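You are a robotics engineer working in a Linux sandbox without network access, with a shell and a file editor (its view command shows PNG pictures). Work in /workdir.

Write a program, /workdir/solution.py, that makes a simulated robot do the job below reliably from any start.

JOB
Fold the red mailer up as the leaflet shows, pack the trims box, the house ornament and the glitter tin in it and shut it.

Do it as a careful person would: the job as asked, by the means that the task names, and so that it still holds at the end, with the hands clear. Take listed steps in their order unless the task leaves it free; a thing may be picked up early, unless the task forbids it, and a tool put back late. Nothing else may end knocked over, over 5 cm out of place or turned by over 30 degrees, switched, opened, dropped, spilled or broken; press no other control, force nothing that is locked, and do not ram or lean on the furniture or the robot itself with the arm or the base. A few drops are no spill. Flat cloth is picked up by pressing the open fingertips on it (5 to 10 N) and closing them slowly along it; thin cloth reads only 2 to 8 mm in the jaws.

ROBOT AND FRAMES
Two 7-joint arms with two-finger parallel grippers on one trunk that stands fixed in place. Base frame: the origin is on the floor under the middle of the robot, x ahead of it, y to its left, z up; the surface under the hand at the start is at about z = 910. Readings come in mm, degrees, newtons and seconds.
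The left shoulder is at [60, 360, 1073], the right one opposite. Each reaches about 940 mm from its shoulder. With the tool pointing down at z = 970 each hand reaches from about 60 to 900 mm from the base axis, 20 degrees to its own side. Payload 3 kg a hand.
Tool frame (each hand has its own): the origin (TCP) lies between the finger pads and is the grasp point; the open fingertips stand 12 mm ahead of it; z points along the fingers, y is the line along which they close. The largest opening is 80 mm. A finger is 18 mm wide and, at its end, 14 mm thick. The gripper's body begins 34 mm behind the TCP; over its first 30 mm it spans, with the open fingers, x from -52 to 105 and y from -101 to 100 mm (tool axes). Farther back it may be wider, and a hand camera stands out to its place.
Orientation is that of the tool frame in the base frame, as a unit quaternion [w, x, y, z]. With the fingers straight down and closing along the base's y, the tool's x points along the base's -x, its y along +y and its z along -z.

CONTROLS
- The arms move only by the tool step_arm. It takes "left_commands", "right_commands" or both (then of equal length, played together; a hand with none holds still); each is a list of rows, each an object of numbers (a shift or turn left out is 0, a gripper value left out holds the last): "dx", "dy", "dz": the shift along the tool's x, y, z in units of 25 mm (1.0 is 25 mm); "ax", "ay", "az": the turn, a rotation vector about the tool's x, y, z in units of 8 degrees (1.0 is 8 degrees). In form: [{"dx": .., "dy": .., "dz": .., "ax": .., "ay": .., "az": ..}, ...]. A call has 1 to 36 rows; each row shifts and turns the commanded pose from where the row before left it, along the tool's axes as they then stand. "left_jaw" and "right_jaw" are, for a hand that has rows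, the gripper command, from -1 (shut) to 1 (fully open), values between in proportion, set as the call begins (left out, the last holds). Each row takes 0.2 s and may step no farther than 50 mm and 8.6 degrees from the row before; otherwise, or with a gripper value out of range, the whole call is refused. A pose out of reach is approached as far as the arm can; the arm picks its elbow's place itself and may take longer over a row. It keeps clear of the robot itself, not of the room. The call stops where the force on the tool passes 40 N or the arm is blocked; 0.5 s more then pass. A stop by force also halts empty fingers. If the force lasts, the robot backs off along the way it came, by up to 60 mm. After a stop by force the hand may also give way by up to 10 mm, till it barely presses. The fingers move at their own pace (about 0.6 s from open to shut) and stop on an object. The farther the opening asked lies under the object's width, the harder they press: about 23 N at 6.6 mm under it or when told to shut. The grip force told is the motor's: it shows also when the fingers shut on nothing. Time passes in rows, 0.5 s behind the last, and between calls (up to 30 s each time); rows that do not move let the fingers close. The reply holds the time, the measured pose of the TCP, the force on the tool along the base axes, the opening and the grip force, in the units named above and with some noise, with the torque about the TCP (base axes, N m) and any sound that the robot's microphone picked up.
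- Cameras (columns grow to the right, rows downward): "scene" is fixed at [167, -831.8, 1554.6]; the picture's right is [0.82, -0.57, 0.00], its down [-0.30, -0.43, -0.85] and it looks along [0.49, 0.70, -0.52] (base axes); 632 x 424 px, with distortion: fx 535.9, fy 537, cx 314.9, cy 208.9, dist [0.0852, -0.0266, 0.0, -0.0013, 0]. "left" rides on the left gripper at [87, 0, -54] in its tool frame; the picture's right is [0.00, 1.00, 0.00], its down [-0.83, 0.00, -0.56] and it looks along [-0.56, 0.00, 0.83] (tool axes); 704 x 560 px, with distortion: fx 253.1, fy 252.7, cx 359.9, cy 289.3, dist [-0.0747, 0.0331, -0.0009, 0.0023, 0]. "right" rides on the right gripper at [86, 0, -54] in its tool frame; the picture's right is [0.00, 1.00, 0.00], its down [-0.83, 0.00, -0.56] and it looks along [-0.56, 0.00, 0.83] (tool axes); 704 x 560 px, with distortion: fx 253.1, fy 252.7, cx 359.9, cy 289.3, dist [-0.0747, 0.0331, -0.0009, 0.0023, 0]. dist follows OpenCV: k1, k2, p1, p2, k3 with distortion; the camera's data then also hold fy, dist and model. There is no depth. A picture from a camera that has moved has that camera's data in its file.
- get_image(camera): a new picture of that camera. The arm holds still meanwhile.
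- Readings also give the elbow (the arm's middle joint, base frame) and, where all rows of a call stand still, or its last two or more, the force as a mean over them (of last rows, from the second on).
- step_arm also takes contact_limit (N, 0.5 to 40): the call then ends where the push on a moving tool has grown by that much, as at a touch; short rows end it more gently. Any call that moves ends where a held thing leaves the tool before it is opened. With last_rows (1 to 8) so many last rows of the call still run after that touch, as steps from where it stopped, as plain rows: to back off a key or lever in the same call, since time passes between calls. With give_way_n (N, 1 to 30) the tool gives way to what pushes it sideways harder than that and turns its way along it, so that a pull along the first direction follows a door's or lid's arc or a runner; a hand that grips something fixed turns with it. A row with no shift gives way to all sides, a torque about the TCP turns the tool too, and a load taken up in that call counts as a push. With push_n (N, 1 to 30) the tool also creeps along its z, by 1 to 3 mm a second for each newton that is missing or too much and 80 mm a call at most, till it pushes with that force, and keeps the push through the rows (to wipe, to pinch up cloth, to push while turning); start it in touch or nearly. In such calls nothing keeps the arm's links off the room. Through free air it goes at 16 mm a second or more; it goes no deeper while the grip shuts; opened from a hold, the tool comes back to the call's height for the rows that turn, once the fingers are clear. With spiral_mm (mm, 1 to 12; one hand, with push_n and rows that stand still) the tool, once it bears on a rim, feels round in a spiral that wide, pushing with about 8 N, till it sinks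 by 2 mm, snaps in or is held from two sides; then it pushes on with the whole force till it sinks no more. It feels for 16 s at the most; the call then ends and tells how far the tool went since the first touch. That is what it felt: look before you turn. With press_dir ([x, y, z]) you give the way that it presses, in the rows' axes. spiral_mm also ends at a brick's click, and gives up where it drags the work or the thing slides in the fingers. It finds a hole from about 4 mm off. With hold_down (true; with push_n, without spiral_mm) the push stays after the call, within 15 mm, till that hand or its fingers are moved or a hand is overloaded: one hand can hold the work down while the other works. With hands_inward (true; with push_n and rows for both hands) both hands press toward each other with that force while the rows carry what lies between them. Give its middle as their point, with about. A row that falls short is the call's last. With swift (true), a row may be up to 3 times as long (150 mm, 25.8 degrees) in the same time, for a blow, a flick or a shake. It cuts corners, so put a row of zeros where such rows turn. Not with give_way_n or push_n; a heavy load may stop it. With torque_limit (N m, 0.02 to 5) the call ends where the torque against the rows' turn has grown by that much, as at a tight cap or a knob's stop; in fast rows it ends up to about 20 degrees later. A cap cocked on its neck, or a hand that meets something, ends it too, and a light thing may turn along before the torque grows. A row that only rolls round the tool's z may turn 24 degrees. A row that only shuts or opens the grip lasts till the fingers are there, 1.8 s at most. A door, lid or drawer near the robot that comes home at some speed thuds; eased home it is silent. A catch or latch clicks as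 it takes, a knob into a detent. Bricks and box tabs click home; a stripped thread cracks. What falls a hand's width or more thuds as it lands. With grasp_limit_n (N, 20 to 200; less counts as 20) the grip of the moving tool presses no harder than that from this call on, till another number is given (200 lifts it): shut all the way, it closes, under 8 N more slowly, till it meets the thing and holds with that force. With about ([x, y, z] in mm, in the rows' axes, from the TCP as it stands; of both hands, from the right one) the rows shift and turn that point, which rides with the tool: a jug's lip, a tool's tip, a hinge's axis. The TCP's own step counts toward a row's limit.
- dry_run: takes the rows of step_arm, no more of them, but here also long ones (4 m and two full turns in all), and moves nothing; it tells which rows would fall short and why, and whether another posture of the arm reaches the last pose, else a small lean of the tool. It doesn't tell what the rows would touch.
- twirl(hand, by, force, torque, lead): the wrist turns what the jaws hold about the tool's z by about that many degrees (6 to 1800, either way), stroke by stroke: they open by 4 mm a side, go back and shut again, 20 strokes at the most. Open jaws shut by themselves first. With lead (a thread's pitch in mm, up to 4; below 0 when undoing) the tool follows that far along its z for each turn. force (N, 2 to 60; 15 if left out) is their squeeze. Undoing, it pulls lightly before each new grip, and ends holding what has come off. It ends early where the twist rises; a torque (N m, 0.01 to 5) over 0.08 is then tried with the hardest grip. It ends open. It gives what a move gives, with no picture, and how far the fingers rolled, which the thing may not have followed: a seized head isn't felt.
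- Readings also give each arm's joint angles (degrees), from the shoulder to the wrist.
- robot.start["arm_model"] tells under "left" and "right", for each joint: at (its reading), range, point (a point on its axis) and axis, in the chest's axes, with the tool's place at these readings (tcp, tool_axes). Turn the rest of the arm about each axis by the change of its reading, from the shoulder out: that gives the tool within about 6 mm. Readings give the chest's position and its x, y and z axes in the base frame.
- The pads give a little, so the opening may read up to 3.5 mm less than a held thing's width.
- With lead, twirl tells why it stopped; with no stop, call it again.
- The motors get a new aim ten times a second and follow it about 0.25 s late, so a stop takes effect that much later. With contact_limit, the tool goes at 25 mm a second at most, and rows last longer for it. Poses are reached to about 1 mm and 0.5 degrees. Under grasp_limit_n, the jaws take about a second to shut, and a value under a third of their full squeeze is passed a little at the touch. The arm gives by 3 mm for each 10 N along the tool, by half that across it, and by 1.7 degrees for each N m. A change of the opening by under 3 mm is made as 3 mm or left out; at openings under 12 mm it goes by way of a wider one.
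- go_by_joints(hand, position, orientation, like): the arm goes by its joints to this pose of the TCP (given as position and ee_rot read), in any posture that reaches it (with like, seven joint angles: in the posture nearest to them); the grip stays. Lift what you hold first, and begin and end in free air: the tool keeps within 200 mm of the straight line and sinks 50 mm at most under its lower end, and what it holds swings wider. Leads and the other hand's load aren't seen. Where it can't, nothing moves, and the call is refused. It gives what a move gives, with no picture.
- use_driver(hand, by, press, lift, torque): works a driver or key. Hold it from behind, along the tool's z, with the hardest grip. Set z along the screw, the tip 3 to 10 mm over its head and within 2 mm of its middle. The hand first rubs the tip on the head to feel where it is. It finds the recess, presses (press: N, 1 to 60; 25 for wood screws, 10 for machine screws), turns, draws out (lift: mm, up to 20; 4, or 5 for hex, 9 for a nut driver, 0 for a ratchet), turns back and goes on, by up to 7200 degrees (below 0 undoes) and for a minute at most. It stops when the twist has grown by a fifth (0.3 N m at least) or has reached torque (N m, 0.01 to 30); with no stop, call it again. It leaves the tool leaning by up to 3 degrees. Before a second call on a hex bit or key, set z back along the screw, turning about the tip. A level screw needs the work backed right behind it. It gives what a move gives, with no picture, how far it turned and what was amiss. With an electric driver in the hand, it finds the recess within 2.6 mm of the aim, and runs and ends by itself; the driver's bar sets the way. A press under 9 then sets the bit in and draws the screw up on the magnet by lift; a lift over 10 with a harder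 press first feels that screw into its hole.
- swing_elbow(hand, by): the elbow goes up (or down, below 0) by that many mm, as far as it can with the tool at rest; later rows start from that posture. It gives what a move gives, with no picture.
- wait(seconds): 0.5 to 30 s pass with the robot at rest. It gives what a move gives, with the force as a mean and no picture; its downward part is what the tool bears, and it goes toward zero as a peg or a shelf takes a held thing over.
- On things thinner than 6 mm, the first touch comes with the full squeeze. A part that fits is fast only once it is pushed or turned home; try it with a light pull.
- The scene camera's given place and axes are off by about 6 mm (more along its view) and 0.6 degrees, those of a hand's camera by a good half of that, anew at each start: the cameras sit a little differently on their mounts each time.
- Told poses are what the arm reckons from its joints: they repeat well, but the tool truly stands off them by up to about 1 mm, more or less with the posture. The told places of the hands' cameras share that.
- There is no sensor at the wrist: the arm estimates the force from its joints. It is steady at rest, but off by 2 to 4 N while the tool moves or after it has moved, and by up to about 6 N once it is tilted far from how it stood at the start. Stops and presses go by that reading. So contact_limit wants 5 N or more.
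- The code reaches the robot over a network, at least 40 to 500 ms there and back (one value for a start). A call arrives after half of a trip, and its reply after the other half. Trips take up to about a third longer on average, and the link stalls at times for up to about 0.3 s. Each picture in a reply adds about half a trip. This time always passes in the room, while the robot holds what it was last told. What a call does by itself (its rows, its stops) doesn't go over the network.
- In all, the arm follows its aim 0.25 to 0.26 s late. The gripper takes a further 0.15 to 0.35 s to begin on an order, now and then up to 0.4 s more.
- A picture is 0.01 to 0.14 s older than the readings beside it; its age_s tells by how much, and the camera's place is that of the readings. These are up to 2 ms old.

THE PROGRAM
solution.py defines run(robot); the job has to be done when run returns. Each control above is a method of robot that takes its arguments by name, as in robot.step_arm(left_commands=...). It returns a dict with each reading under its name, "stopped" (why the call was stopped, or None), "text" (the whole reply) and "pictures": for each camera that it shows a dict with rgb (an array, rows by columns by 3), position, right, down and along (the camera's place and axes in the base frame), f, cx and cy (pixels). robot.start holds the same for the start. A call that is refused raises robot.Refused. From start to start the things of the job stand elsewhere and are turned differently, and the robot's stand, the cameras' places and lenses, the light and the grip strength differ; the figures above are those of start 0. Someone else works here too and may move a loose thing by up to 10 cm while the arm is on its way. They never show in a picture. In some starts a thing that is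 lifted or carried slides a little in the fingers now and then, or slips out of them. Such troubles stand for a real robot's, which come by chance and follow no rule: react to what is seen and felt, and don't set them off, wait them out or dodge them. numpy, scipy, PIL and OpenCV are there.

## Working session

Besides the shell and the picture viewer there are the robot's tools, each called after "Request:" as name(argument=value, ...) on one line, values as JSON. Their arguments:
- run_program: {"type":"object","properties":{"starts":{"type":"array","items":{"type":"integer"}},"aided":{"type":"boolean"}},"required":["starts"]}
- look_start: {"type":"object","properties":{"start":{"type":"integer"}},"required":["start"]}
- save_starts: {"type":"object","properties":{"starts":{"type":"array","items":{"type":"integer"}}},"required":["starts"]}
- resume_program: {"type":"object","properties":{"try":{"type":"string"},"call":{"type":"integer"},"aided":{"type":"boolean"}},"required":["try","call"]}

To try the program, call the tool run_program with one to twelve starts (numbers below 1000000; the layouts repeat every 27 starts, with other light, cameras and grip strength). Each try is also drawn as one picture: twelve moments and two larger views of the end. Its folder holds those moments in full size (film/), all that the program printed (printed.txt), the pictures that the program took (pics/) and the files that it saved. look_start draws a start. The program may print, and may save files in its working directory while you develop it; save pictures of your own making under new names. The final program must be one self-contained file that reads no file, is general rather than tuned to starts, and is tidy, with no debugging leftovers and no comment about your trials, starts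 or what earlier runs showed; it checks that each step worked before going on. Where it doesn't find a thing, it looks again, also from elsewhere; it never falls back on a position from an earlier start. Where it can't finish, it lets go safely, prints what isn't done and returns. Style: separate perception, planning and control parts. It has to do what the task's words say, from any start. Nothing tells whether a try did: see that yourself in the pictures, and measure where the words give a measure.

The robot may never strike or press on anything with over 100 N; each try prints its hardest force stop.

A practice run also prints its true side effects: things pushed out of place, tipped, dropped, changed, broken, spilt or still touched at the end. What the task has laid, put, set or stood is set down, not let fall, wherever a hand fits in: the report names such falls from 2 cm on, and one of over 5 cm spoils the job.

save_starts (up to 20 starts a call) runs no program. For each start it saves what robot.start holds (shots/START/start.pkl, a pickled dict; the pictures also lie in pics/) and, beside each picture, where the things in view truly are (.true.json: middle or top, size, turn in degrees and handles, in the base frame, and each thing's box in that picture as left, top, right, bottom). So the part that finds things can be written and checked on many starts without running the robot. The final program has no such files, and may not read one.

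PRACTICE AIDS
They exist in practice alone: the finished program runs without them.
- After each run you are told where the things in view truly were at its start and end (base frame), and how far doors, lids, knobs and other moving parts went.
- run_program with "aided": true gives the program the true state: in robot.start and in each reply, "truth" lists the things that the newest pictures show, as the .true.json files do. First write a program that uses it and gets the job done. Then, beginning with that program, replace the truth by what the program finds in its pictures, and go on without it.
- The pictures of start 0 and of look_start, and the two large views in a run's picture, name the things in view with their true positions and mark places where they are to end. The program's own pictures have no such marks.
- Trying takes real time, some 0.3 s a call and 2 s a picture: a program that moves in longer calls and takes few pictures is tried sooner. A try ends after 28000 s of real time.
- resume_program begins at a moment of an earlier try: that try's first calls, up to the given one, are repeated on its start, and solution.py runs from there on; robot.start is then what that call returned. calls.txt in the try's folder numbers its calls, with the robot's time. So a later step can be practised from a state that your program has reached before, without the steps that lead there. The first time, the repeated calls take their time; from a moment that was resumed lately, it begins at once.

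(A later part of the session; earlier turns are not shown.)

```bash
cd /workdir && grep -n "trims box \(True\|False\)" runs/159_start142/log.txt | cut -c1-150 | head -20; grep -n -B6 -A8 "TROUBLE" runs/159_start159/log.txt | cut -c1-230; grep -n -B3 -A3 "force" runs/159_start161/log.txt | cut -c1-230
```

```text
11: #25 trims box False [ 623 -204  -88] err (array([-0.6,  0.4,  0. , -0.2]), 0) [ 271.8 -137.     9. ]
18: #37 trims box True [ 625 -206  -88] err (array([ 1.3, -1.9,  0. , -0.2]), 0) [ 271.8 -137.     9. ]
21: #42 trims box False [ 625 -206  -88] err (array([ 1.3, -1.9,  0. , -0.2]), 0) [ 271.8 -137.     9. ]
23: #45 trims box True [ 622 -205  -87] err (array([-1.6, -0.8,  0. ,  1.2]), 0) [ 271.8 -137.     9. ]
34: #57 trims box False [ 657 -240  -90] err (array([1., 0., 0., 0.]), 0) [ 316.5 -119.     9. ]
41: #69 trims box True [ 657 -242  -90] err (array([ 1. , -1.8,  0. ,  0.1]), 0) [ 316.5 -119.     9. ]
314: #459 trims box False [ 657 -242  -90] err (array([ 1. , -1.8,  0. ,  0.1]), 0) [329.   92.8   9. ]
321: #471 trims box True [ 657 -242  -90] err (array([ 1.2, -1.6,  0. , -0. ]), 0) [329.   92.8   9. ]
324: #476 trims box False [ 657 -242  -90] err (array([ 1.2, -1.6,  0. , -0. ]), 0) [329.   92.8   9. ]
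326: #479 trims box True [ 654 -240  -90] err (array([-2.,  0.,  0., -0.]), 0) [329.   92.8   9. ]
342: #495 trims box True [567 146 -91] err (array([ 1.2, -0.1,  0. ,  0.8]), 0) [-56.7   1.4  12. ]
56-  .#92 t=127 lay_out>slide:2107 r p[467 167 924] F[-2 -1  4] w30.0 g0 l p[812 236 924] F[1 5 2] w30.2 g1 lfe=-4 | [ 70  31 -19  99   9  52  -3] [ 13  50  -6  63   7  68 -34]
57- #94 check lay_out 0.84 [2.  0.  1.3] true [0.  1.8 0.5]
58-  .#95 t=128 lay_out>slide:2111 r p[466 167 929] F[-1  1  0] w30.0 g0 l p[814 235 929] F[ 2  1 -2] w30.2 g0  | [ 70  30 -19  99   9  52  -3] [ 11  50  -3  62   5  69 -32]
59-  .#96 t=130 lay_out>slide:2113 r p[466 166 984] F[0 0 0] w30.0 g0 l p[814 236 984] F[-1  2 -2] w30.2 g0  | [ 70  26 -20  97   7  59  -2] [  5  48   7  58  -3  75 -29]
60-  .#98 t=131 overlook>travel:1811 r p[465 167 989] F[0 0 2] w30.0 g0 l p[814 235 990] F[1 2 2] w30.2 g0  | [ 70  26 -20  97   7  59  -2] [  5  48   7  59  -3  75 -29]
61-  #98 overlook>travel:1811 stopped in row 2 (left hand): the arm was blocked (arm near the other arm); the commanded pose is now the meas
62:== TROUBLE #98 stopped in row 2 (left hand): the arm was blocked (arm near the other arm)
63-  .#100 t=132 go_back:1644 r p[465 167 982] F[0 1 2] w30.0 g0 l p[813 236 982] F[-1  2  1] w30.2 g0  | [ 70  26 -19  97   7  58  -2] [  5  48   7  58  -3  75 -30]
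64-  .#102 t=137 stand_by>travel:1811 l p[ 431  390 1198] F[-1  1  2] w30.2 g0  | [ -7 -34   2 132   1  82  -6]
65-  .#104 t=141 glance>travel:1811 r p[ 701 -154 1199] F[1 1 1] w30.0 g0  | [ 53  19 -42  82  10  74  12]
66-  .#106 t=144 stand_by>travel:1811 l p[ 430  389 1200] F[0 2 1] w30.2 g0  | [ -7 -34   2 132   1  82  -6]
67-  .#108 t=150 glance>travel:1811 r p[ 768 -207 1170] F[2 0 1] w30.0 g0  | [  40   16  -28   95  -18   42 -134]
68-  .#110 t=152 stand_by>travel:1811 l p[ 429  390 1200] F[0 1 1] w30.2 g0  | [ -7 -34   2 132   1  82  -6]
69-  .#112 t=154 glance>travel:1811 r p[ 790 -107 1170] F[ 1 -1  0] w30.0 g0  | [  43   28  -26   78  -14   50 -132]
70- #113 trims box True [ 819 -159   35] err (array([ 2. , -1.4,  0. , -1.3]), 0) [346.4 -92.9   9. ]
85-  .#128 t=215 raise_front_wall>lift_front_wall:2161 r p[464  24 979] F[2 0 0] w79.6 g0 rfe=-10 fw=84 lfe=-10 | [-46  48  86 133 -55  36 -14]
86-  .#130 t=218 raise_front_wall>lift_front_wall:2163 r p[ 464  -36 1060] F[0 0 0] w79.6 g0 fw=84 lfe=-10 rfe=-10 | [-63  52 104 136 -48  48 -21]
87-  .#132 t=220 lift_front_wall>ease_off:1626 l p[524 158 927] F[0 2 1] w79.8 g0 fw=84 lfe=-10 rfe=-10 | [ -5  12  27 126   0  56  22]
88:  #132 lift_front_wall>ease_off:1626 stopped in row 2 (left hand): the force on the tool passed its limit at 40 N (the readings are from after the 
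89-  .#134 t=226 lift_front_wall>ease_off:1628 l p[ 524  158 1007] F[-1 -2  0] w79.8 g0 fw=84 rfe=-10 lfe=-10 | [ -5   4  27 121   3  67  20]
90-  .#136 t=231 look>retire:1719 r p[ 390  -59 1145] F[ 2 -1  1] w79.6 g0 fw=84 lfe=-10 rfe=-10 | [-94  47 139 151 -50  40  34]
91-  #137 go_by_joints retire>take_posture:1600  [ 11 -41  31 153  41  34 -30] [ -5   4  27 121   3  67  20]
```

Request:
run_program(starts=[164,165,166,167,168,169,170,171,172,173,174,175], aided=true)

```text
start 164: the program ran to its end; ended at 1014 s after 673 calls; force stops 0; side effects: none; picture: runs/160_start164/film.png
truly, at the start (base frame, mm): red mailer middle [630.0, 126.0, 911.0], turned -92.0 degrees; trims box middle [798.0, -95.0, 919.0], turned 25.0 degrees; red mailer inside top [634.0, 126.0, 913.0], turned -92.0 degrees; house ornament middle [500.0, -160.0, 919.0], turned -166.0 degrees; glitter tin middle [640.0, -185.0, 919.0], turned -36.0 degrees; red door gable middle [502.0, -350.0, 975.0], turned -135.0 degrees; window wall middle [472.0, -320.0, 949.0], turned -135.0 degrees; window wall middle [442.0, -290.0, 949.0], turned -135.0 degrees; snowy tree middle [565.0, -257.0, 957.0], turned -90.0 degrees; blue window gable middle [531.0, -380.0, 975.0], turned -135.0 degrees; snowy tree middle [618.0, -310.0, 957.0], turned -90.0 degrees; wall holder middle [487.0, -335.0, 919.0], turned -135.0 degrees; red mailer right inner wall middle [624.0, -80.0, 911.0], turned to 0.0 degrees (shut 90.0, open 0.0); red mailer front wall middle [542.0, 129.0, 911.0], turned to 0.0 degrees (shut 90.0, open 0.0); red mailer left front ear middle [546.0, 248.0, 911.0], turned to -0.0 degrees (shut 90.0, open 0.0); red mailer left outer wall middle [633.0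, 259.0, 911.0], turned to -0.0 degrees (shut 90.0, open 0.0)
truly, at the end (base frame, mm): red mailer right wall top middle [562.0, 3.0, 980.0], turned to 89.7 degrees (shut 90.0, open 0.0); red mailer left wall top middle [561.0, 193.0, 980.0], turned to 89.0 degrees (shut 90.0, open 0.0); red mailer right lid wing middle [563.0, 11.0, 953.0], turned to 90.5 degrees (shut 90.0, open 0.0); red mailer left lid wing middle [562.0, 184.0, 953.0], turned to 90.6 degrees (shut 90.0, open 0.0); red mailer right outer wall middle [562.0, -1.0, 946.0], turned to 89.6 degrees (shut 90.0, open 0.0); red mailer left outer wall middle [561.0, 196.0, 946.0], turned to 89.6 degrees (shut 90.0, open 0.0); red mailer right inner wall middle [562.0, 6.0, 946.0], turned to 89.7 degrees (shut 90.0, open 0.0); red mailer left inner wall middle [561.0, 189.0, 946.0], turned to 90.4 degrees (shut 90.0, open 0.0); red mailer lid middle [562.0, 98.0, 978.0], turned to 90.5 degrees (shut 90.0, open 0.0); red mailer front wall middle [507.0, 98.0, 945.0], turned to 89.2 degrees (shut 90.0, open 0.0); red mailer tuck flap middle [510.0, 98.0, 946.0], turned to 89.1 degrees (shut 90.0, open 0.0); window wall middle [442.0, -290.0, 949.0], turned -135.0 degrees; red mailer back wall middle [615.0, 98.0, 946.0], turned to 91.1 degrees (shut 90.0, open 0.0); snowy tree middle [565.0, -257.0, 957.0], turned -90.0 degrees; window wall middle [472.0, -320.0, 949.0], turned -135.0 degrees; red door gable middle [502.0, -350.0, 975.0], turned -135.0 degrees
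truly, parts that move: red mailer right inner wall turns from 90 (shut) to 0 (open) degrees: 0 at the start, 0 to 106.3 on the way, 89.7 at the end; red mailer front wall turns from 90 (shut) to 0 (open) degrees: 0 at the start, 0 to 148.3 on the way, 89.2 at the end; red mailer left front ear turns from 90 (shut) to 0 (open) degrees: -0 at the start, -31.1 to 125.8 on the way, 89.5 at the end; red mailer left outer wall turns from 90 (shut) to 0 (open) degrees: -0 at the start, -0.1 to 90.3 on the way, 89.6 at the end; red mailer right wall top turns from 90 (shut) to 0 (open) degrees: 0 at the start, -0.4 to 98.7 on the way, 89.7 at the end; red mailer right outer wall turns from 90 (shut) to 0 (open) degrees: -0 at the start, -0.4 to 90.4 on the way, 89.6 at the end; red mailer left wall top turns from 90 (shut) to 0 (open) degrees: 0 at the start, 0 to 99.3 on the way, 89 at the end; red mailer left inner wall turns from 90 (shut) to 0 (open) degrees: 0 at the start, -0.1 to 109.2 on the way, 90.4 at the end

start 165: the program ran to its end; ended at 953 s after 640 calls; force stops 0; side effects: none; picture: runs/160_start165/film.png
truly, at the start (base frame, mm): red mailer middle [544.0, 33.0, 911.0], turned -87.0 degrees; trims box middle [801.0, -124.0, 919.0], turned 152.0 degrees; red mailer inside top [548.0, 33.0, 913.0], turned -87.0 degrees; house ornament middle [611.0, -285.0, 919.0], turned -99.0 degrees; glitter tin middle [794.0, -245.0, 919.0], turned 31.0 degrees; window wall middle [442.0, -390.0, 949.0], turned -135.0 degrees; snowy tree middle [565.0, -357.0, 957.0], turned -90.0 degrees; window wall middle [472.0, -420.0, 949.0], turned -135.0 degrees; red door gable middle [502.0, -450.0, 975.0], turned -135.0 degrees; red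 mailer right inner wall middle [555.0, -174.0, 911.0], turned to 0.0 degrees (shut 90.0, open 0.0); red mailer right wall top middle [553.0, -137.0, 911.0], turned to 0.0 degrees (shut 90.0, open 0.0); blue window gable middle [531.0, -480.0, 975.0], turned -135.0 degrees; red mailer left outer wall middle [538.0, 165.0, 911.0], turned to -0.0 degrees (shut 90.0, open 0.0); wall holder middle [487.0, -435.0, 919.0], turned -135.0 degrees; snowy tree middle [618.0, -410.0, 957.0], turned -90.0 degrees; red mailer right outer wall middle [551.0, -100.0, 911.0], turned to -0.0 degrees (shut 90.0, open 0.0)
truly, at the end (base frame, mm): red mailer right wall top middle [554.0, -5.0, 980.0], turned to 88.7 degrees (shut 90.0, open 0.0); red mailer left wall top middle [554.0, 185.0, 980.0], turned to 90.1 degrees (shut 90.0, open 0.0); red mailer right front ear middle [523.0, -5.0, 944.0], turned to 89.5 degrees (shut 90.0, open 0.0); red mailer left front ear middle [524.0, 185.0, 944.0], turned to 89.5 degrees (shut 90.0, open 0.0); red mailer right lid wing middle [556.0, 3.0, 952.0], turned to 90.8 degrees (shut 90.0, open 0.0); red mailer right outer wall middle [554.0, -9.0, 946.0], turned to 89.6 degrees (shut 90.0, open 0.0); red mailer left lid wing middle [556.0, 177.0, 952.0], turned to 90.0 degrees (shut 90.0, open 0.0); red mailer right inner wall middle [554.0, -2.0, 946.0], turned to 90.7 degrees (shut 90.0, open 0.0); red mailer left outer wall middle [554.0, 188.0, 946.0], turned to 89.6 degrees (shut 90.0, open 0.0); red mailer left inner wall middle [554.0, 181.0, 946.0], turned to 89.3 degrees (shut 90.0, open 0.0); red mailer lid middle [554.0, 90.0, 977.0], turned to 91.5 degrees (shut 90.0, open 0.0); red mailer front wall middle [500.0, 90.0, 945.0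], turned to 89.3 degrees (shut 90.0, open 0.0); dishwasher tablet middle [620.0, 360.0, 917.0], turned -66.0 degrees; dishwasher tablet middle [635.0, 420.0, 917.0], turned -78.0 degrees; dishwasher program dial middle [453.0, 315.0, 797.0], turned to 0.0 degrees (shut 0.0, open 240.0); dishwasher start button middle [462.0, 32.0, 791.0], slid to -0.0 (shut 0.0, open 2.0)
truly, parts that move: red mailer right inner wall turns from 90 (shut) to 0 (open) degrees: 0 at the start, 0 to 109.5 on the way, 90.7 at the end; red mailer right wall top turns from 90 (shut) to 0 (open) degrees: 0 at the start, -0.3 to 98.2 on the way, 88.7 at the end; red mailer left outer wall turns from 90 (shut) to 0 (open) degrees: -0 at the start, -0.2 to 90.4 on the way, 89.6 at the end; red mailer right outer wall turns from 90 (shut) to 0 (open) degrees: -0 at the start, -1.6 to 90.4 on the way, 89.6 at the end; red mailer left back ear turns from 90 (shut) to 0 (open) degrees: 0 at the start, -33.3 to 133.4 on the way, 89.5 at the end; red mailer left wall top turns from 90 (shut) to 0 (open) degrees: 0 at the start, 0 to 99 on the way, 90.1 at the end; red mailer right back ear turns from 90 (shut) to 0 (open) degrees: 0 at the start, -33.3 to 136.9 on the way, 89.5 at the end; red mailer left inner wall turns from 90 (shut) to 0 (open) degrees: 0 at the start, 0 to 107.6 on the way, 89.3 at the end

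start 166: the program ran to its end; ended at 1312 s after 657 calls; force stops 1, the hardest at 40 N; side effects: none; picture: runs/160_start166/film.png
truly, at the start (base frame, mm): red mailer middle [636.0, 121.0, 911.0], turned -96.0 degrees; trims box middle [799.0, -124.0, 919.0], turned -98.0 degrees; red mailer inside top [640.0, 120.0, 913.0], turned -96.0 degrees; house ornament middle [598.0, -211.0, 919.0], turned -33.0 degrees; glitter tin middle [725.0, -208.0, 919.0], turned -158.0 degrees; snowy tree middle [615.0, -307.0, 957.0], turned -90.0 degrees; red door gable middle [552.0, -400.0, 975.0], turned -135.0 degrees; window wall middle [492.0, -340.0, 949.0], turned -135.0 degrees; red mailer left front ear middle [562.0, 248.0, 911.0], turned to -0.0 degrees (shut 90.0, open 0.0); window wall middle [522.0, -370.0, 949.0], turned -135.0 degrees; red mailer left outer wall middle [650.0, 252.0, 911.0], turned to -0.0 degrees (shut 90.0, open 0.0); red mailer front wall middle [548.0, 130.0, 911.0], turned to 0.0 degrees (shut 90.0, open 0.0); blue window gable middle [581.0, -430.0, 975.0], turned -135.0 degrees; red mailer left wall top middle [654.0, 289.0, 911.0], turned to 0.0 degrees (shut 90.0, open 0.0); snowy tree middle [668.0, -360.0, 957.0], turned -90.0 degrees; red mailer left inner wall middle [658.0, 326.0, 911.0], turned to 0.0 degrees (shut 90.0, open 0.0)
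truly, at the end (base frame, mm): red mailer right wall top middle [569.0, 6.0, 980.0], turned to 89.8 degrees (shut 90.0, open 0.0); red mailer left wall top middle [569.0, 196.0, 979.0], turned to 91.4 degrees (shut 90.0, open 0.0); red mailer right front ear middle [538.0, 6.0, 944.0], turned to 89.5 degrees (shut 90.0, open 0.0); red mailer right lid wing middle [570.0, 16.0, 953.0], turned to 93.7 degrees (shut 90.0, open 0.0); red mailer left lid wing middle [570.0, 186.0, 953.0], turned to 94.3 degrees (shut 90.0, open 0.0); red mailer right outer wall middle [569.0, 2.0, 946.0], turned to 89.6 degrees (shut 90.0, open 0.0); red mailer left outer wall middle [569.0, 199.0, 946.0], turned to 89.6 degrees (shut 90.0, open 0.0); red mailer right inner wall middle [569.0, 10.0, 946.0], turned to 89.6 degrees (shut 90.0, open 0.0); red mailer left inner wall middle [569.0, 192.0, 946.0], turned to 88.0 degrees (shut 90.0, open 0.0); red mailer lid middle [569.0, 101.0, 978.0], turned to 90.9 degrees (shut 90.0, open 0.0); red mailer front wall middle [514.0, 101.0, 945.0], turned to 89.3 degrees (shut 90.0, open 0.0); window wall middle [492.0, -340.0, 949.0], turned -135.0 degrees; dishwasher tablet middle [670.0, 410.0, 917.0], turned -66.0 degrees; snowy tree middle [615.0, -307.0, 957.0], turned -90.0 degrees; dishwasher program dial middle [503.0, 365.0, 797.0], turned to 0.0 degrees (shut 0.0, open 240.0); window wall middle [522.0, -370.0, 949.0], turned -135.0 degrees
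truly, parts that move: red mailer left front ear turns from 90 (shut) to 0 (open) degrees: -0 at the start, -27.9 to 125.1 on the way, 89.5 at the end; red mailer left outer wall turns from 90 (shut) to 0 (open) degrees: -0 at the start, -0.6 to 90.3 on the way, 89.6 at the end; red mailer front wall turns from 90 (shut) to 0 (open) degrees: 0 at the start, 0 to 147.3 on the way, 89.3 at the end; red mailer left wall top turns from 90 (shut) to 0 (open) degrees: 0 at the start, -0.1 to 99.4 on the way, 91.4 at the end; red mailer left inner wall turns from 90 (shut) to 0 (open) degrees: 0 at the start, -0.1 to 98.9 on the way, 88 at the end; red mailer right wall top turns from 90 (shut) to 0 (open) degrees: 0 at the start, -0.6 to 99 on the way, 89.8 at the end; red mailer right outer wall turns from 90 (shut) to 0 (open) degrees: -0 at the start, -0 to 90.4 on the way, 89.6 at the end; red mailer right inner wall turns from 90 (shut) to 0 (open) degrees: 0 at the start, 0 to 109.2 on the way, 89.6 at the end
Trying to pack the glitter tin: the thing left the fingers.

start 167: the program ran to its end; ended at 1161 s after 773 calls; force stops 1, the hardest at 40 N; side effects: none; picture: runs/160_start167/film.png
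truly, at the start (base frame, mm): red mailer middle [684.0, 62.0, 911.0], turned 21.0 degrees; trims box middle [745.0, -137.0, 919.0], turned 99.0 degrees; red mailer inside top [683.0, 66.0, 913.0], turned 21.0 degrees; house ornament middle [531.0, -139.0, 919.0], turned -147.0 degrees; glitter tin middle [637.0, -220.0, 919.0], turned 6.0 degrees; red mailer back wall middle [653.0, 145.0, 911.0], turned to -0.0 degrees (shut 90.0, open 0.0); red mailer lid middle [622.0, 225.0, 911.0], turned to -0.0 degrees (shut 90.0, open 0.0); red mailer right back ear middle [764.0, 185.0, 911.0], turned to 0.0 degrees (shut 90.0, open 0.0); red door gable middle [502.0, -400.0, 975.0], turned -135.0 degrees; red mailer right lid wing middle [727.0, 265.0, 911.0], turned to 0.0 degrees (shut 90.0, open 0.0); blue window gable middle [531.0, -430.0, 975.0], turned -135.0 degrees; snowy tree middle [565.0, -307.0, 957.0], turned -90.0 degrees; window wall middle [472.0, -370.0, 949.0], turned -135.0 degrees; red mailer left back ear middle [542.0, 101.0, 911.0], turned to 0.0 degrees (shut 90.0, open 0.0); red mailer right outer wall middle [808.0, 109.0, 911.0], turned to -0.0 degrees (shut 90.0, open 0.0); window wall middle [442.0, -340.0, 949.0], turned -135.0 degrees
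truly, at the end (base frame, mm): red mailer right wall top middle [560.0, 7.0, 980.0], turned to 86.8 degrees (shut 90.0, open 0.0); red mailer left wall top middle [559.0, 197.0, 979.0], turned to 93.8 degrees (shut 90.0, open 0.0); red mailer left front ear middle [529.0, 197.0, 944.0], turned to 89.5 degrees (shut 90.0, open 0.0); red mailer right lid wing middle [562.0, 15.0, 952.0], turned to 89.4 degrees (shut 90.0, open 0.0); red mailer left lid wing middle [561.0, 189.0, 952.0], turned to 91.2 degrees (shut 90.0, open 0.0); red mailer right outer wall middle [560.0, 4.0, 946.0], turned to 89.6 degrees (shut 90.0, open 0.0); red mailer left outer wall middle [559.0, 201.0, 946.0], turned to 89.6 degrees (shut 90.0, open 0.0); red mailer right inner wall middle [560.0, 11.0, 946.0], turned to 92.6 degrees (shut 90.0, open 0.0); red mailer left inner wall middle [559.0, 194.0, 946.0], turned to 85.6 degrees (shut 90.0, open 0.0); red mailer lid middle [560.0, 102.0, 977.0], turned to 91.3 degrees (shut 90.0, open 0.0); red mailer front wall middle [505.0, 102.0, 945.0], turned to 89.3 degrees (shut 90.0, open 0.0); dishwasher tablet middle [620.0, 410.0, 917.0], turned -66.0 degrees; window wall middle [442.0, -340.0, 949.0], turned -135.0 degrees; snowy tree middle [565.0, -307.0, 957.0], turned -90.0 degrees; dishwasher tablet middle [635.0, 470.0, 917.0], turned -78.0 degrees; dishwasher program dial middle [453.0, 365.0, 797.0], turned to 0.0 degrees (shut 0.0, open 240.0)
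truly, parts that move: red mailer back wall turns from 90 (shut) to 0 (open) degrees: -0 at the start, -0.1 to 144.2 on the way, 91.1 at the end; red mailer lid turns from 90 (shut) to 0 (open) degrees: -0 at the start, -6.9 to 91.3 on the way, 91.3 at the end; red mailer right back ear turns from 90 (shut) to 0 (open) degrees: 0 at the start, -16.3 to 131.8 on the way, 89.5 at the end; red mailer right lid wing turns from 90 (shut) to 0 (open) degrees: 0 at the start, -1 to 167.7 on the way, 89.4 at the end; red mailer left back ear turns from 90 (shut) to 0 (open) degrees: 0 at the start, -16.3 to 135 on the way, 89.5 at the end; red mailer right outer wall turns from 90 (shut) to 0 (open) degrees: -0 at the start, -0.8 to 90.4 on the way, 89.6 at the end; red mailer left front ear turns from 90 (shut) to 0 (open) degrees: -0 at the start, -27.9 to 128.3 on the way, 89.5 at the end; red mailer tuck flap turns from 90 (shut) to 0 (open) degrees: -0 at the start, -0 to 112.1 on the way, 88.3 at the end
Trying to raise the back wall: the left hand missed the card.

start 168: the program ran to its end; ended at 1092 s after 669 calls; force stops 0; side effects: none; picture: runs/160_start168/film.png
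truly, at the start (base frame, mm): red mailer middle [607.0, 73.0, 911.0], turned 34.0 degrees; trims box middle [734.0, -160.0, 919.0], turned -176.0 degrees; red mailer inside top [605.0, 76.0, 913.0], turned 34.0 degrees; house ornament middle [606.0, -186.0, 919.0], turned 161.0 degrees; glitter tin middle [870.0, -53.0, 919.0], turned 12.0 degrees; window wall middle [442.0, -340.0, 949.0], turned -135.0 degrees; window wall middle [472.0, -370.0, 949.0], turned -135.0 degrees; red door gable middle [502.0, -400.0, 975.0], turned -135.0 degrees; snowy tree middle [565.0, -307.0, 957.0], turned -90.0 degrees; wall holder middle [487.0, -385.0, 919.0], turned -135.0 degrees; blue window gable middle [531.0, -429.0, 975.0], turned -135.0 degrees; red mailer right back ear middle [658.0, 211.0, 911.0], turned to 0.0 degrees (shut 90.0, open 0.0); snowy tree middle [618.0, -360.0, 957.0], turned -90.0 degrees; red mailer right lid wing middle [603.0, 280.0, 911.0], turned to 0.0 degrees (shut 90.0, open 0.0); red mailer left front ear middle [556.0, -65.0, 911.0], turned to -0.0 degrees (shut 90.0, open 0.0); red mailer left inner wall middle [435.0, -42.0, 911.0], turned to -0.0 degrees (shut 90.0, open 0.0)
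truly, at the end (base frame, mm): red mailer right wall top middle [561.0, 5.0, 980.0], turned to 89.8 degrees (shut 90.0, open 0.0); red mailer left wall top middle [559.0, 195.0, 979.0], turned to 94.0 degrees (shut 90.0, open 0.0); red mailer left front ear middle [529.0, 195.0, 944.0], turned to 89.5 degrees (shut 90.0, open 0.0); red mailer right lid wing middle [562.0, 13.0, 952.0], turned to 91.1 degrees (shut 90.0, open 0.0); red mailer left lid wing middle [561.0, 186.0, 952.0], turned to 91.7 degrees (shut 90.0, open 0.0); red mailer right outer wall middle [561.0, 1.0, 946.0], turned to 89.6 degrees (shut 90.0, open 0.0); red mailer left outer wall middle [559.0, 198.0, 946.0], turned to 89.6 degrees (shut 90.0, open 0.0); red mailer right inner wall middle [561.0, 9.0, 946.0], turned to 89.6 degrees (shut 90.0, open 0.0); red mailer left inner wall middle [559.0, 191.0, 946.0], turned to 85.4 degrees (shut 90.0, open 0.0); red mailer lid middle [560.0, 100.0, 978.0], turned to 91.1 degrees (shut 90.0, open 0.0); red mailer front wall middle [506.0, 100.0, 945.0], turned to 89.3 degrees (shut 90.0, open 0.0); red mailer back wall middle [613.0, 100.0, 946.0], turned to 91.1 degrees (shut 90.0, open 0.0); dishwasher tablet middle [620.0, 410.0, 917.0], turned -66.0 degrees; window wall middle [442.0, -340.0, 949.0], turned -135.0 degrees; snowy tree middle [565.0, -307.0, 957.0], turned -90.0 degrees; dishwasher tablet middle [635.0, 470.0, 917.0], turned -78.0 degrees
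truly, parts that move: red mailer right back ear turns from 90 (shut) to 0 (open) degrees: 0 at the start, -24 to 130.7 on the way, 89.5 at the end; red mailer right lid wing turns from 90 (shut) to 0 (open) degrees: 0 at the start, -0.9 to 169.5 on the way, 91.1 at the end; red mailer left front ear turns from 90 (shut) to 0 (open) degrees: -0 at the start, -27.9 to 125.6 on the way, 89.5 at the end; red mailer left inner wall turns from 90 (shut) to 0 (open) degrees: -0 at the start, -0 to 106.2 on the way, 85.4 at the end; red mailer left outer wall turns from 90 (shut) to 0 (open) degrees: -0 at the start, -0.7 to 90.4 on the way, 89.6 at the end; red mailer lid turns from 90 (shut) to 0 (open) degrees: -0 at the start, -7 to 91.1 on the way, 91.1 at the end; red mailer left wall top turns from 90 (shut) to 0 (open) degrees: -0 at the start, -0 to 99.1 on the way, 94 at the end; red mailer tuck flap turns from 90 (shut) to 0 (open) degrees: -0 at the start, -0 to 114 on the way, 88.6 at the end

start 169: the program ran to its end; ended at 979 s after 678 calls; force stops 0; side effects: none; picture: runs/160_start169/film.png
truly, at the start (base frame, mm): red mailer middle [662.0, 99.0, 911.0], turned -70.0 degrees; trims box middle [624.0, -204.0, 919.0], turned -88.0 degrees; red mailer inside top [666.0, 100.0, 913.0], turned -70.0 degrees; house ornament middle [511.0, -281.0, 919.0], turned 54.0 degrees; glitter tin middle [800.0, -138.0, 919.0], turned -178.0 degrees; red mailer left outer wall middle [617.0, 223.0, 911.0], turned to -0.0 degrees (shut 90.0, open 0.0); red mailer left wall top middle [604.0, 258.0, 911.0], turned to 0.0 degrees (shut 90.0, open 0.0); red mailer left back ear middle [703.0, 240.0, 911.0], turned to 0.0 degrees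 (shut 90.0, open 0.0); red mailer left inner wall middle [592.0, 293.0, 911.0], turned to 0.0 degrees (shut 90.0, open 0.0); dishwasher tablet middle [620.0, 360.0, 917.0], turned -66.0 degrees; red mailer left front ear middle [540.0, 181.0, 911.0], turned to -0.0 degrees (shut 90.0, open 0.0); red mailer left lid wing middle [788.0, 263.0, 911.0], turned to 0.0 degrees (shut 90.0, open 0.0); red mailer back wall middle [745.0, 129.0, 911.0], turned to -0.0 degrees (shut 90.0, open 0.0); dishwasher tablet middle [635.0, 420.0, 917.0], turned -78.0 degrees; snowy tree middle [565.0, -357.0, 957.0], turned -90.0 degrees; red mailer front wall middle [580.0, 69.0, 911.0], turned to 0.0 degrees (shut 90.0, open 0.0)
truly, at the end (base frame, mm): red mailer right wall top middle [561.0, -9.0, 980.0], turned to 88.2 degrees (shut 90.0, open 0.0); red mailer left wall top middle [561.0, 181.0, 980.0], turned to 89.9 degrees (shut 90.0, open 0.0); red mailer right front ear middle [531.0, -9.0, 944.0], turned to 89.5 degrees (shut 90.0, open 0.0); red mailer left front ear middle [531.0, 181.0, 944.0], turned to 89.5 degrees (shut 90.0, open 0.0); red mailer right lid wing middle [562.0, -1.0, 953.0], turned to 89.2 degrees (shut 90.0, open 0.0); red mailer left lid wing middle [563.0, 173.0, 953.0], turned to 89.4 degrees (shut 90.0, open 0.0); red mailer right outer wall middle [561.0, -13.0, 946.0], turned to 89.6 degrees (shut 90.0, open 0.0); red mailer left outer wall middle [561.0, 184.0, 946.0], turned to 89.6 degrees (shut 90.0, open 0.0); red mailer right inner wall middle [561.0, -5.0, 946.0], turned to 91.2 degrees (shut 90.0, open 0.0); red mailer left inner wall middle [561.0, 177.0, 946.0], turned to 89.5 degrees (shut 90.0, open 0.0); red mailer lid middle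 [562.0, 86.0, 978.0], turned to 90.5 degrees (shut 90.0, open 0.0); red mailer front wall middle [507.0, 86.0, 945.0], turned to 89.2 degrees (shut 90.0, open 0.0); red mailer tuck flap middle [510.0, 86.0, 946.0], turned to 89.1 degrees (shut 90.0, open 0.0); dishwasher tablet middle [620.0, 361.0, 917.0], turned -65.0 degrees; dishwasher tablet middle [635.0, 420.0, 917.0], turned -78.0 degrees; dishwasher program dial middle [453.0, 315.0, 797.0], turned to 0.0 degrees (shut 0.0, open 240.0)
truly, parts that move: red mailer left outer wall turns from 90 (shut) to 0 (open) degrees: -0 at the start, -0.1 to 90.4 on the way, 89.6 at the end; red mailer left wall top turns from 90 (shut) to 0 (open) degrees: 0 at the start, 0 to 99.3 on the way, 89.9 at the end; red mailer left back ear turns from 90 (shut) to 0 (open) degrees: 0 at the start, -29 to 133.7 on the way, 89.5 at the end; red mailer left inner wall turns from 90 (shut) to 0 (open) degrees: 0 at the start, 0 to 107 on the way, 89.5 at the end; red mailer left front ear turns from 90 (shut) to 0 (open) degrees: -0 at the start, -28.9 to 123.2 on the way, 89.5 at the end; red mailer left lid wing turns from 90 (shut) to 0 (open) degrees: 0 at the start, -0.6 to 169.5 on the way, 89.4 at the end; red mailer back wall turns from 90 (shut) to 0 (open) degrees: -0 at the start, -0.1 to 149.3 on the way, 91.1 at the end; red mailer front wall turns from 90 (shut) to 0 (open) degrees: 0 at the start, 0 to 147.7 on the way, 89.2 at the end

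start 170: the program ran to its end; ended at 995 s after 684 calls; force stops 1, the hardest at 40 N; side effects: none; picture: runs/160_start170/film.png
truly, at the start (base frame, mm): red mailer middle [592.0, 110.0, 911.0], turned -81.0 degrees; trims box middle [813.0, -120.0, 919.0], turned -32.0 degrees; red mailer inside top [596.0, 110.0, 913.0], turned -81.0 degrees; house ornament middle [565.0, -229.0, 919.0], turned 170.0 degrees; glitter tin middle [659.0, -187.0, 919.0], turned 65.0 degrees; red mailer left front ear middle [487.0, 213.0, 911.0], turned to -0.0 degrees (shut 90.0, open 0.0); red mailer left outer wall middle [570.0, 240.0, 911.0], turned to -0.0 degrees (shut 90.0, open 0.0); red mailer left wall top middle [564.0, 277.0, 911.0], turned to 0.0 degrees (shut 90.0, open 0.0); red mailer front wall middle [505.0, 95.0, 911.0], turned to -0.0 degrees (shut 90.0, open 0.0); window wall middle [492.0, -340.0, 949.0], turned -135.0 degrees; red mailer left inner wall middle [558.0, 314.0, 911.0], turned to 0.0 degrees (shut 90.0, open 0.0); window wall middle [522.0, -370.0, 949.0], turned -135.0 degrees; red door gable middle [552.0, -400.0, 975.0], turned -135.0 degrees; snowy tree middle [615.0, -307.0, 957.0], turned -90.0 degrees; blue window gable middle [581.0, -430.0, 975.0], turned -135.0 degrees; red mailer left back ear middle [658.0, 241.0, 911.0], turned to 0.0 degrees (shut 90.0, open 0.0)
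truly, at the end (base frame, mm): red mailer right wall top middle [574.0, 4.0, 980.0], turned to 88.6 degrees (shut 90.0, open 0.0); red mailer left wall top middle [573.0, 195.0, 979.0], turned to 92.2 degrees (shut 90.0, open 0.0); red mailer left front ear middle [542.0, 195.0, 944.0], turned to 89.5 degrees (shut 90.0, open 0.0); red mailer left lid wing middle [574.0, 186.0, 952.0], turned to 90.8 degrees (shut 90.0, open 0.0); red mailer right lid wing middle [575.0, 13.0, 952.0], turned to 90.3 degrees (shut 90.0, open 0.0); red mailer right outer wall middle [574.0, 1.0, 946.0], turned to 89.6 degrees (shut 90.0, open 0.0); red mailer left outer wall middle [573.0, 198.0, 946.0], turned to 89.6 degrees (shut 90.0, open 0.0); red mailer right inner wall middle [574.0, 8.0, 946.0], turned to 90.8 degrees (shut 90.0, open 0.0); red mailer left inner wall middle [573.0, 191.0, 946.0], turned to 87.2 degrees (shut 90.0, open 0.0); red mailer lid middle [573.0, 100.0, 977.0], turned to 91.4 degrees (shut 90.0, open 0.0); red mailer front wall middle [519.0, 99.0, 945.0], turned to 89.3 degrees (shut 90.0, open 0.0); red mailer back wall middle [626.0, 100.0, 946.0], turned to 91.1 degrees (shut 90.0, open 0.0); window wall middle [492.0, -340.0, 949.0], turned -135.0 degrees; dishwasher tablet middle [670.0, 410.0, 917.0], turned -66.0 degrees; snowy tree middle [615.0, -307.0, 957.0], turned -90.0 degrees; dishwasher program dial middle [503.0, 365.0, 797.0], turned to 0.0 degrees (shut 0.0, open 240.0)
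truly, parts that move: red mailer left front ear turns from 90 (shut) to 0 (open) degrees: -0 at the start, -44.3 to 128.3 on the way, 89.5 at the end; red mailer left outer wall turns from 90 (shut) to 0 (open) degrees: -0 at the start, -0.9 to 90.4 on the way, 89.6 at the end; red mailer left wall top turns from 90 (shut) to 0 (open) degrees: 0 at the start, 0 to 99.2 on the way, 92.2 at the end; red mailer front wall turns from 90 (shut) to 0 (open) degrees: -0 at the start, -0 to 151.6 on the way, 89.3 at the end; red mailer left inner wall turns from 90 (shut) to 0 (open) degrees: 0 at the start, 0 to 109 on the way, 87.2 at the end; red mailer left back ear turns from 90 (shut) to 0 (open) degrees: 0 at the start, -20.3 to 134.8 on the way, 89.5 at the end; red mailer right outer wall turns from 90 (shut) to 0 (open) degrees: -0 at the start, -0.1 to 90.4 on the way, 89.6 at the end; red mailer right wall top turns from 90 (shut) to 0 (open) degrees: 0 at the start, -0.5 to 99.2 on the way, 88.6 at the end

start 171: the program ran to its end; ended at 1149 s after 679 calls; force stops 0; side effects: none; picture: runs/160_start171/film.png
truly, at the start (base frame, mm): red mailer middle [557.0, 134.0, 911.0], turned -87.0 degrees; trims box middle [806.0, -61.0, 919.0], turned -106.0 degrees; red mailer inside top [561.0, 134.0, 913.0], turned -87.0 degrees; house ornament middle [693.0, -179.0, 919.0], turned 176.0 degrees; glitter tin middle [803.0, -163.0, 919.0], turned -135.0 degrees; red mailer front wall middle [469.0, 129.0, 911.0], turned to -0.0 degrees (shut 90.0, open 0.0); red mailer left front ear middle [463.0, 248.0, 911.0], turned to -0.0 degrees (shut 90.0, open 0.0); snowy tree middle [565.0, -257.0, 957.0], turned -90.0 degrees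; red mailer left outer wall middle [549.0, 266.0, 911.0], turned to -0.0 degrees (shut 90.0, open 0.0); red door gable middle [502.0, -350.0, 975.0], turned -135.0 degrees; snowy tree middle [618.0, -310.0, 957.0], turned -90.0 degrees; blue window gable middle [531.0, -380.0, 975.0], turned -135.0 degrees; red mailer left wall top middle [547.0, 304.0, 911.0], turned to 0.0 degrees (shut 90.0, open 0.0); window wall middle [472.0, -320.0, 949.0], turned -135.0 degrees; red mailer right front ear middle [477.0, 10.0, 911.0], turned to -0.0 degrees (shut 90.0, open 0.0); red mailer back wall middle [645.0, 139.0, 911.0], turned to -0.0 degrees (shut 90.0, open 0.0)
truly, at the end (base frame, mm): red mailer right wall top middle [561.0, 4.0, 980.0], turned to 89.9 degrees (shut 90.0, open 0.0); red mailer left wall top middle [560.0, 194.0, 979.0], turned to 90.5 degrees (shut 90.0, open 0.0); red mailer left front ear middle [529.0, 194.0, 944.0], turned to 89.5 degrees (shut 90.0, open 0.0); red mailer right lid wing middle [562.0, 13.0, 952.0], turned to 91.9 degrees (shut 90.0, open 0.0); red mailer left lid wing middle [561.0, 185.0, 952.0], turned to 91.9 degrees (shut 90.0, open 0.0); red mailer right outer wall middle [561.0, 1.0, 946.0], turned to 89.6 degrees (shut 90.0, open 0.0); red mailer left outer wall middle [560.0, 198.0, 946.0], turned to 89.6 degrees (shut 90.0, open 0.0); red mailer right inner wall middle [561.0, 8.0, 946.0], turned to 89.5 degrees (shut 90.0, open 0.0); red mailer left inner wall middle [560.0, 191.0, 946.0], turned to 88.9 degrees (shut 90.0, open 0.0); red mailer lid middle [561.0, 99.0, 978.0], turned to 91.0 degrees (shut 90.0, open 0.0); red mailer front wall middle [506.0, 99.0, 945.0], turned to 89.3 degrees (shut 90.0,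 open 0.0); window wall middle [442.0, -290.0, 949.0], turned -135.0 degrees; snowy tree middle [565.0, -257.0, 957.0], turned -90.0 degrees; window wall middle [472.0, -320.0, 949.0], turned -135.0 degrees; red door gable middle [502.0, -350.0, 975.0], turned -135.0 degrees; dishwasher tablet middle [620.0, 460.0, 917.0], turned -66.0 degrees
truly, parts that move: red mailer front wall turns from 90 (shut) to 0 (open) degrees: -0 at the start, -0 to 149.1 on the way, 89.3 at the end; red mailer left front ear turns from 90 (shut) to 0 (open) degrees: -0 at the start, -34.8 to 124.4 on the way, 89.5 at the end; red mailer left outer wall turns from 90 (shut) to 0 (open) degrees: -0 at the start, -0 to 90.4 on the way, 89.6 at the end; red mailer left wall top turns from 90 (shut) to 0 (open) degrees: 0 at the start, 0 to 99.3 on the way, 90.5 at the end; red mailer right front ear turns from 90 (shut) to 0 (open) degrees: -0 at the start, -34.8 to 126.9 on the way, 89.5 at the end; red mailer back wall turns from 90 (shut) to 0 (open) degrees: -0 at the start, -0.1 to 147.7 on the way, 91.1 at the end; red mailer right outer wall turns from 90 (shut) to 0 (open) degrees: -0 at the start, -1.2 to 90.4 on the way, 89.6 at the end; red mailer right wall top turns from 90 (shut) to 0 (open) degrees: 0 at the start, -0.6 to 99.1 on the way, 89.9 at the end
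Trying to pack the house ornament: the thing left the fingers.

start 172: the program ran to its end; ended at 1085 s after 693 calls; force stops 0; side effects: none; picture: runs/160_start172/film.png
truly, at the start (base frame, mm): red mailer middle [644.0, 163.0, 911.0], turned -100.0 degrees; trims box middle [775.0, -152.0, 919.0], turned -19.0 degrees; red mailer inside top [648.0, 163.0, 913.0], turned -100.0 degrees; house ornament middle [576.0, -144.0, 919.0], turned -101.0 degrees; glitter tin middle [681.0, -134.0, 919.0], turned -9.0 degrees; red door gable middle [552.0, -350.0, 975.0], turned -135.0 degrees; blue window gable middle [581.0, -379.0, 975.0], turned -135.0 degrees; snowy tree middle [615.0, -257.0, 957.0], turned -90.0 degrees; window wall middle [522.0, -320.0, 949.0], turned -135.0 degrees; window wall middle [492.0, -290.0, 949.0], turned -135.0 degrees; snowy tree middle [668.0, -310.0, 957.0], turned -90.0 degrees; wall holder middle [537.0, -335.0, 919.0], turned -135.0 degrees; red mailer right inner wall middle [609.0, -40.0, 911.0], turned to 0.0 degrees (shut 90.0, open 0.0); red mailer left front ear middle [579.0, 295.0, 911.0], turned to -0.0 degrees (shut 90.0, open 0.0); red mailer left outer wall middle [666.0, 294.0, 911.0], turned to -0.0 degrees (shut 90.0, open 0.0); red mailer front wall middle [558.0, 178.0, 911.0], turned to 0.0 degrees (shut 90.0, open 0.0)
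truly, at the end (base frame, mm): red mailer right wall top middle [575.0, 4.0, 980.0], turned to 86.1 degrees (shut 90.0, open 0.0); red mailer left wall top middle [571.0, 195.0, 980.0], turned to 89.5 degrees (shut 90.0, open 0.0); red mailer right front ear middle [545.0, 4.0, 944.0], turned to 89.5 degrees (shut 90.0, open 0.0); red mailer left front ear middle [540.0, 194.0, 944.0], turned to 89.5 degrees (shut 90.0, open 0.0); red mailer right lid wing middle [577.0, 14.0, 952.0], turned to 92.3 degrees (shut 90.0, open 0.0); red mailer right outer wall middle [575.0, 1.0, 946.0], turned to 89.6 degrees (shut 90.0, open 0.0); red mailer left lid wing middle [573.0, 186.0, 952.0], turned to 91.3 degrees (shut 90.0, open 0.0); red mailer right inner wall middle [575.0, 8.0, 947.0], turned to 93.3 degrees (shut 90.0, open 0.0); red mailer left outer wall middle [571.0, 198.0, 946.0], turned to 89.6 degrees (shut 90.0, open 0.0); red mailer left inner wall middle [571.0, 191.0, 946.0], turned to 89.9 degrees (shut 90.0, open 0.0); red mailer lid middle [573.0, 100.0, 977.0], turned to 91.4 degrees (shut 90.0, open 0.0); red mailer front wall middle [519.0, 98.0, 945.0], turned to 89.3 degrees (shut 90.0, open 0.0); window wall middle [492.0, -290.0, 949.0], turned -135.0 degrees; snowy tree middle [615.0, -257.0, 957.0], turned -90.0 degrees; window wall middle [522.0, -320.0, 949.0], turned -135.0 degrees; red door gable middle [552.0, -350.0, 975.0], turned -135.0 degrees
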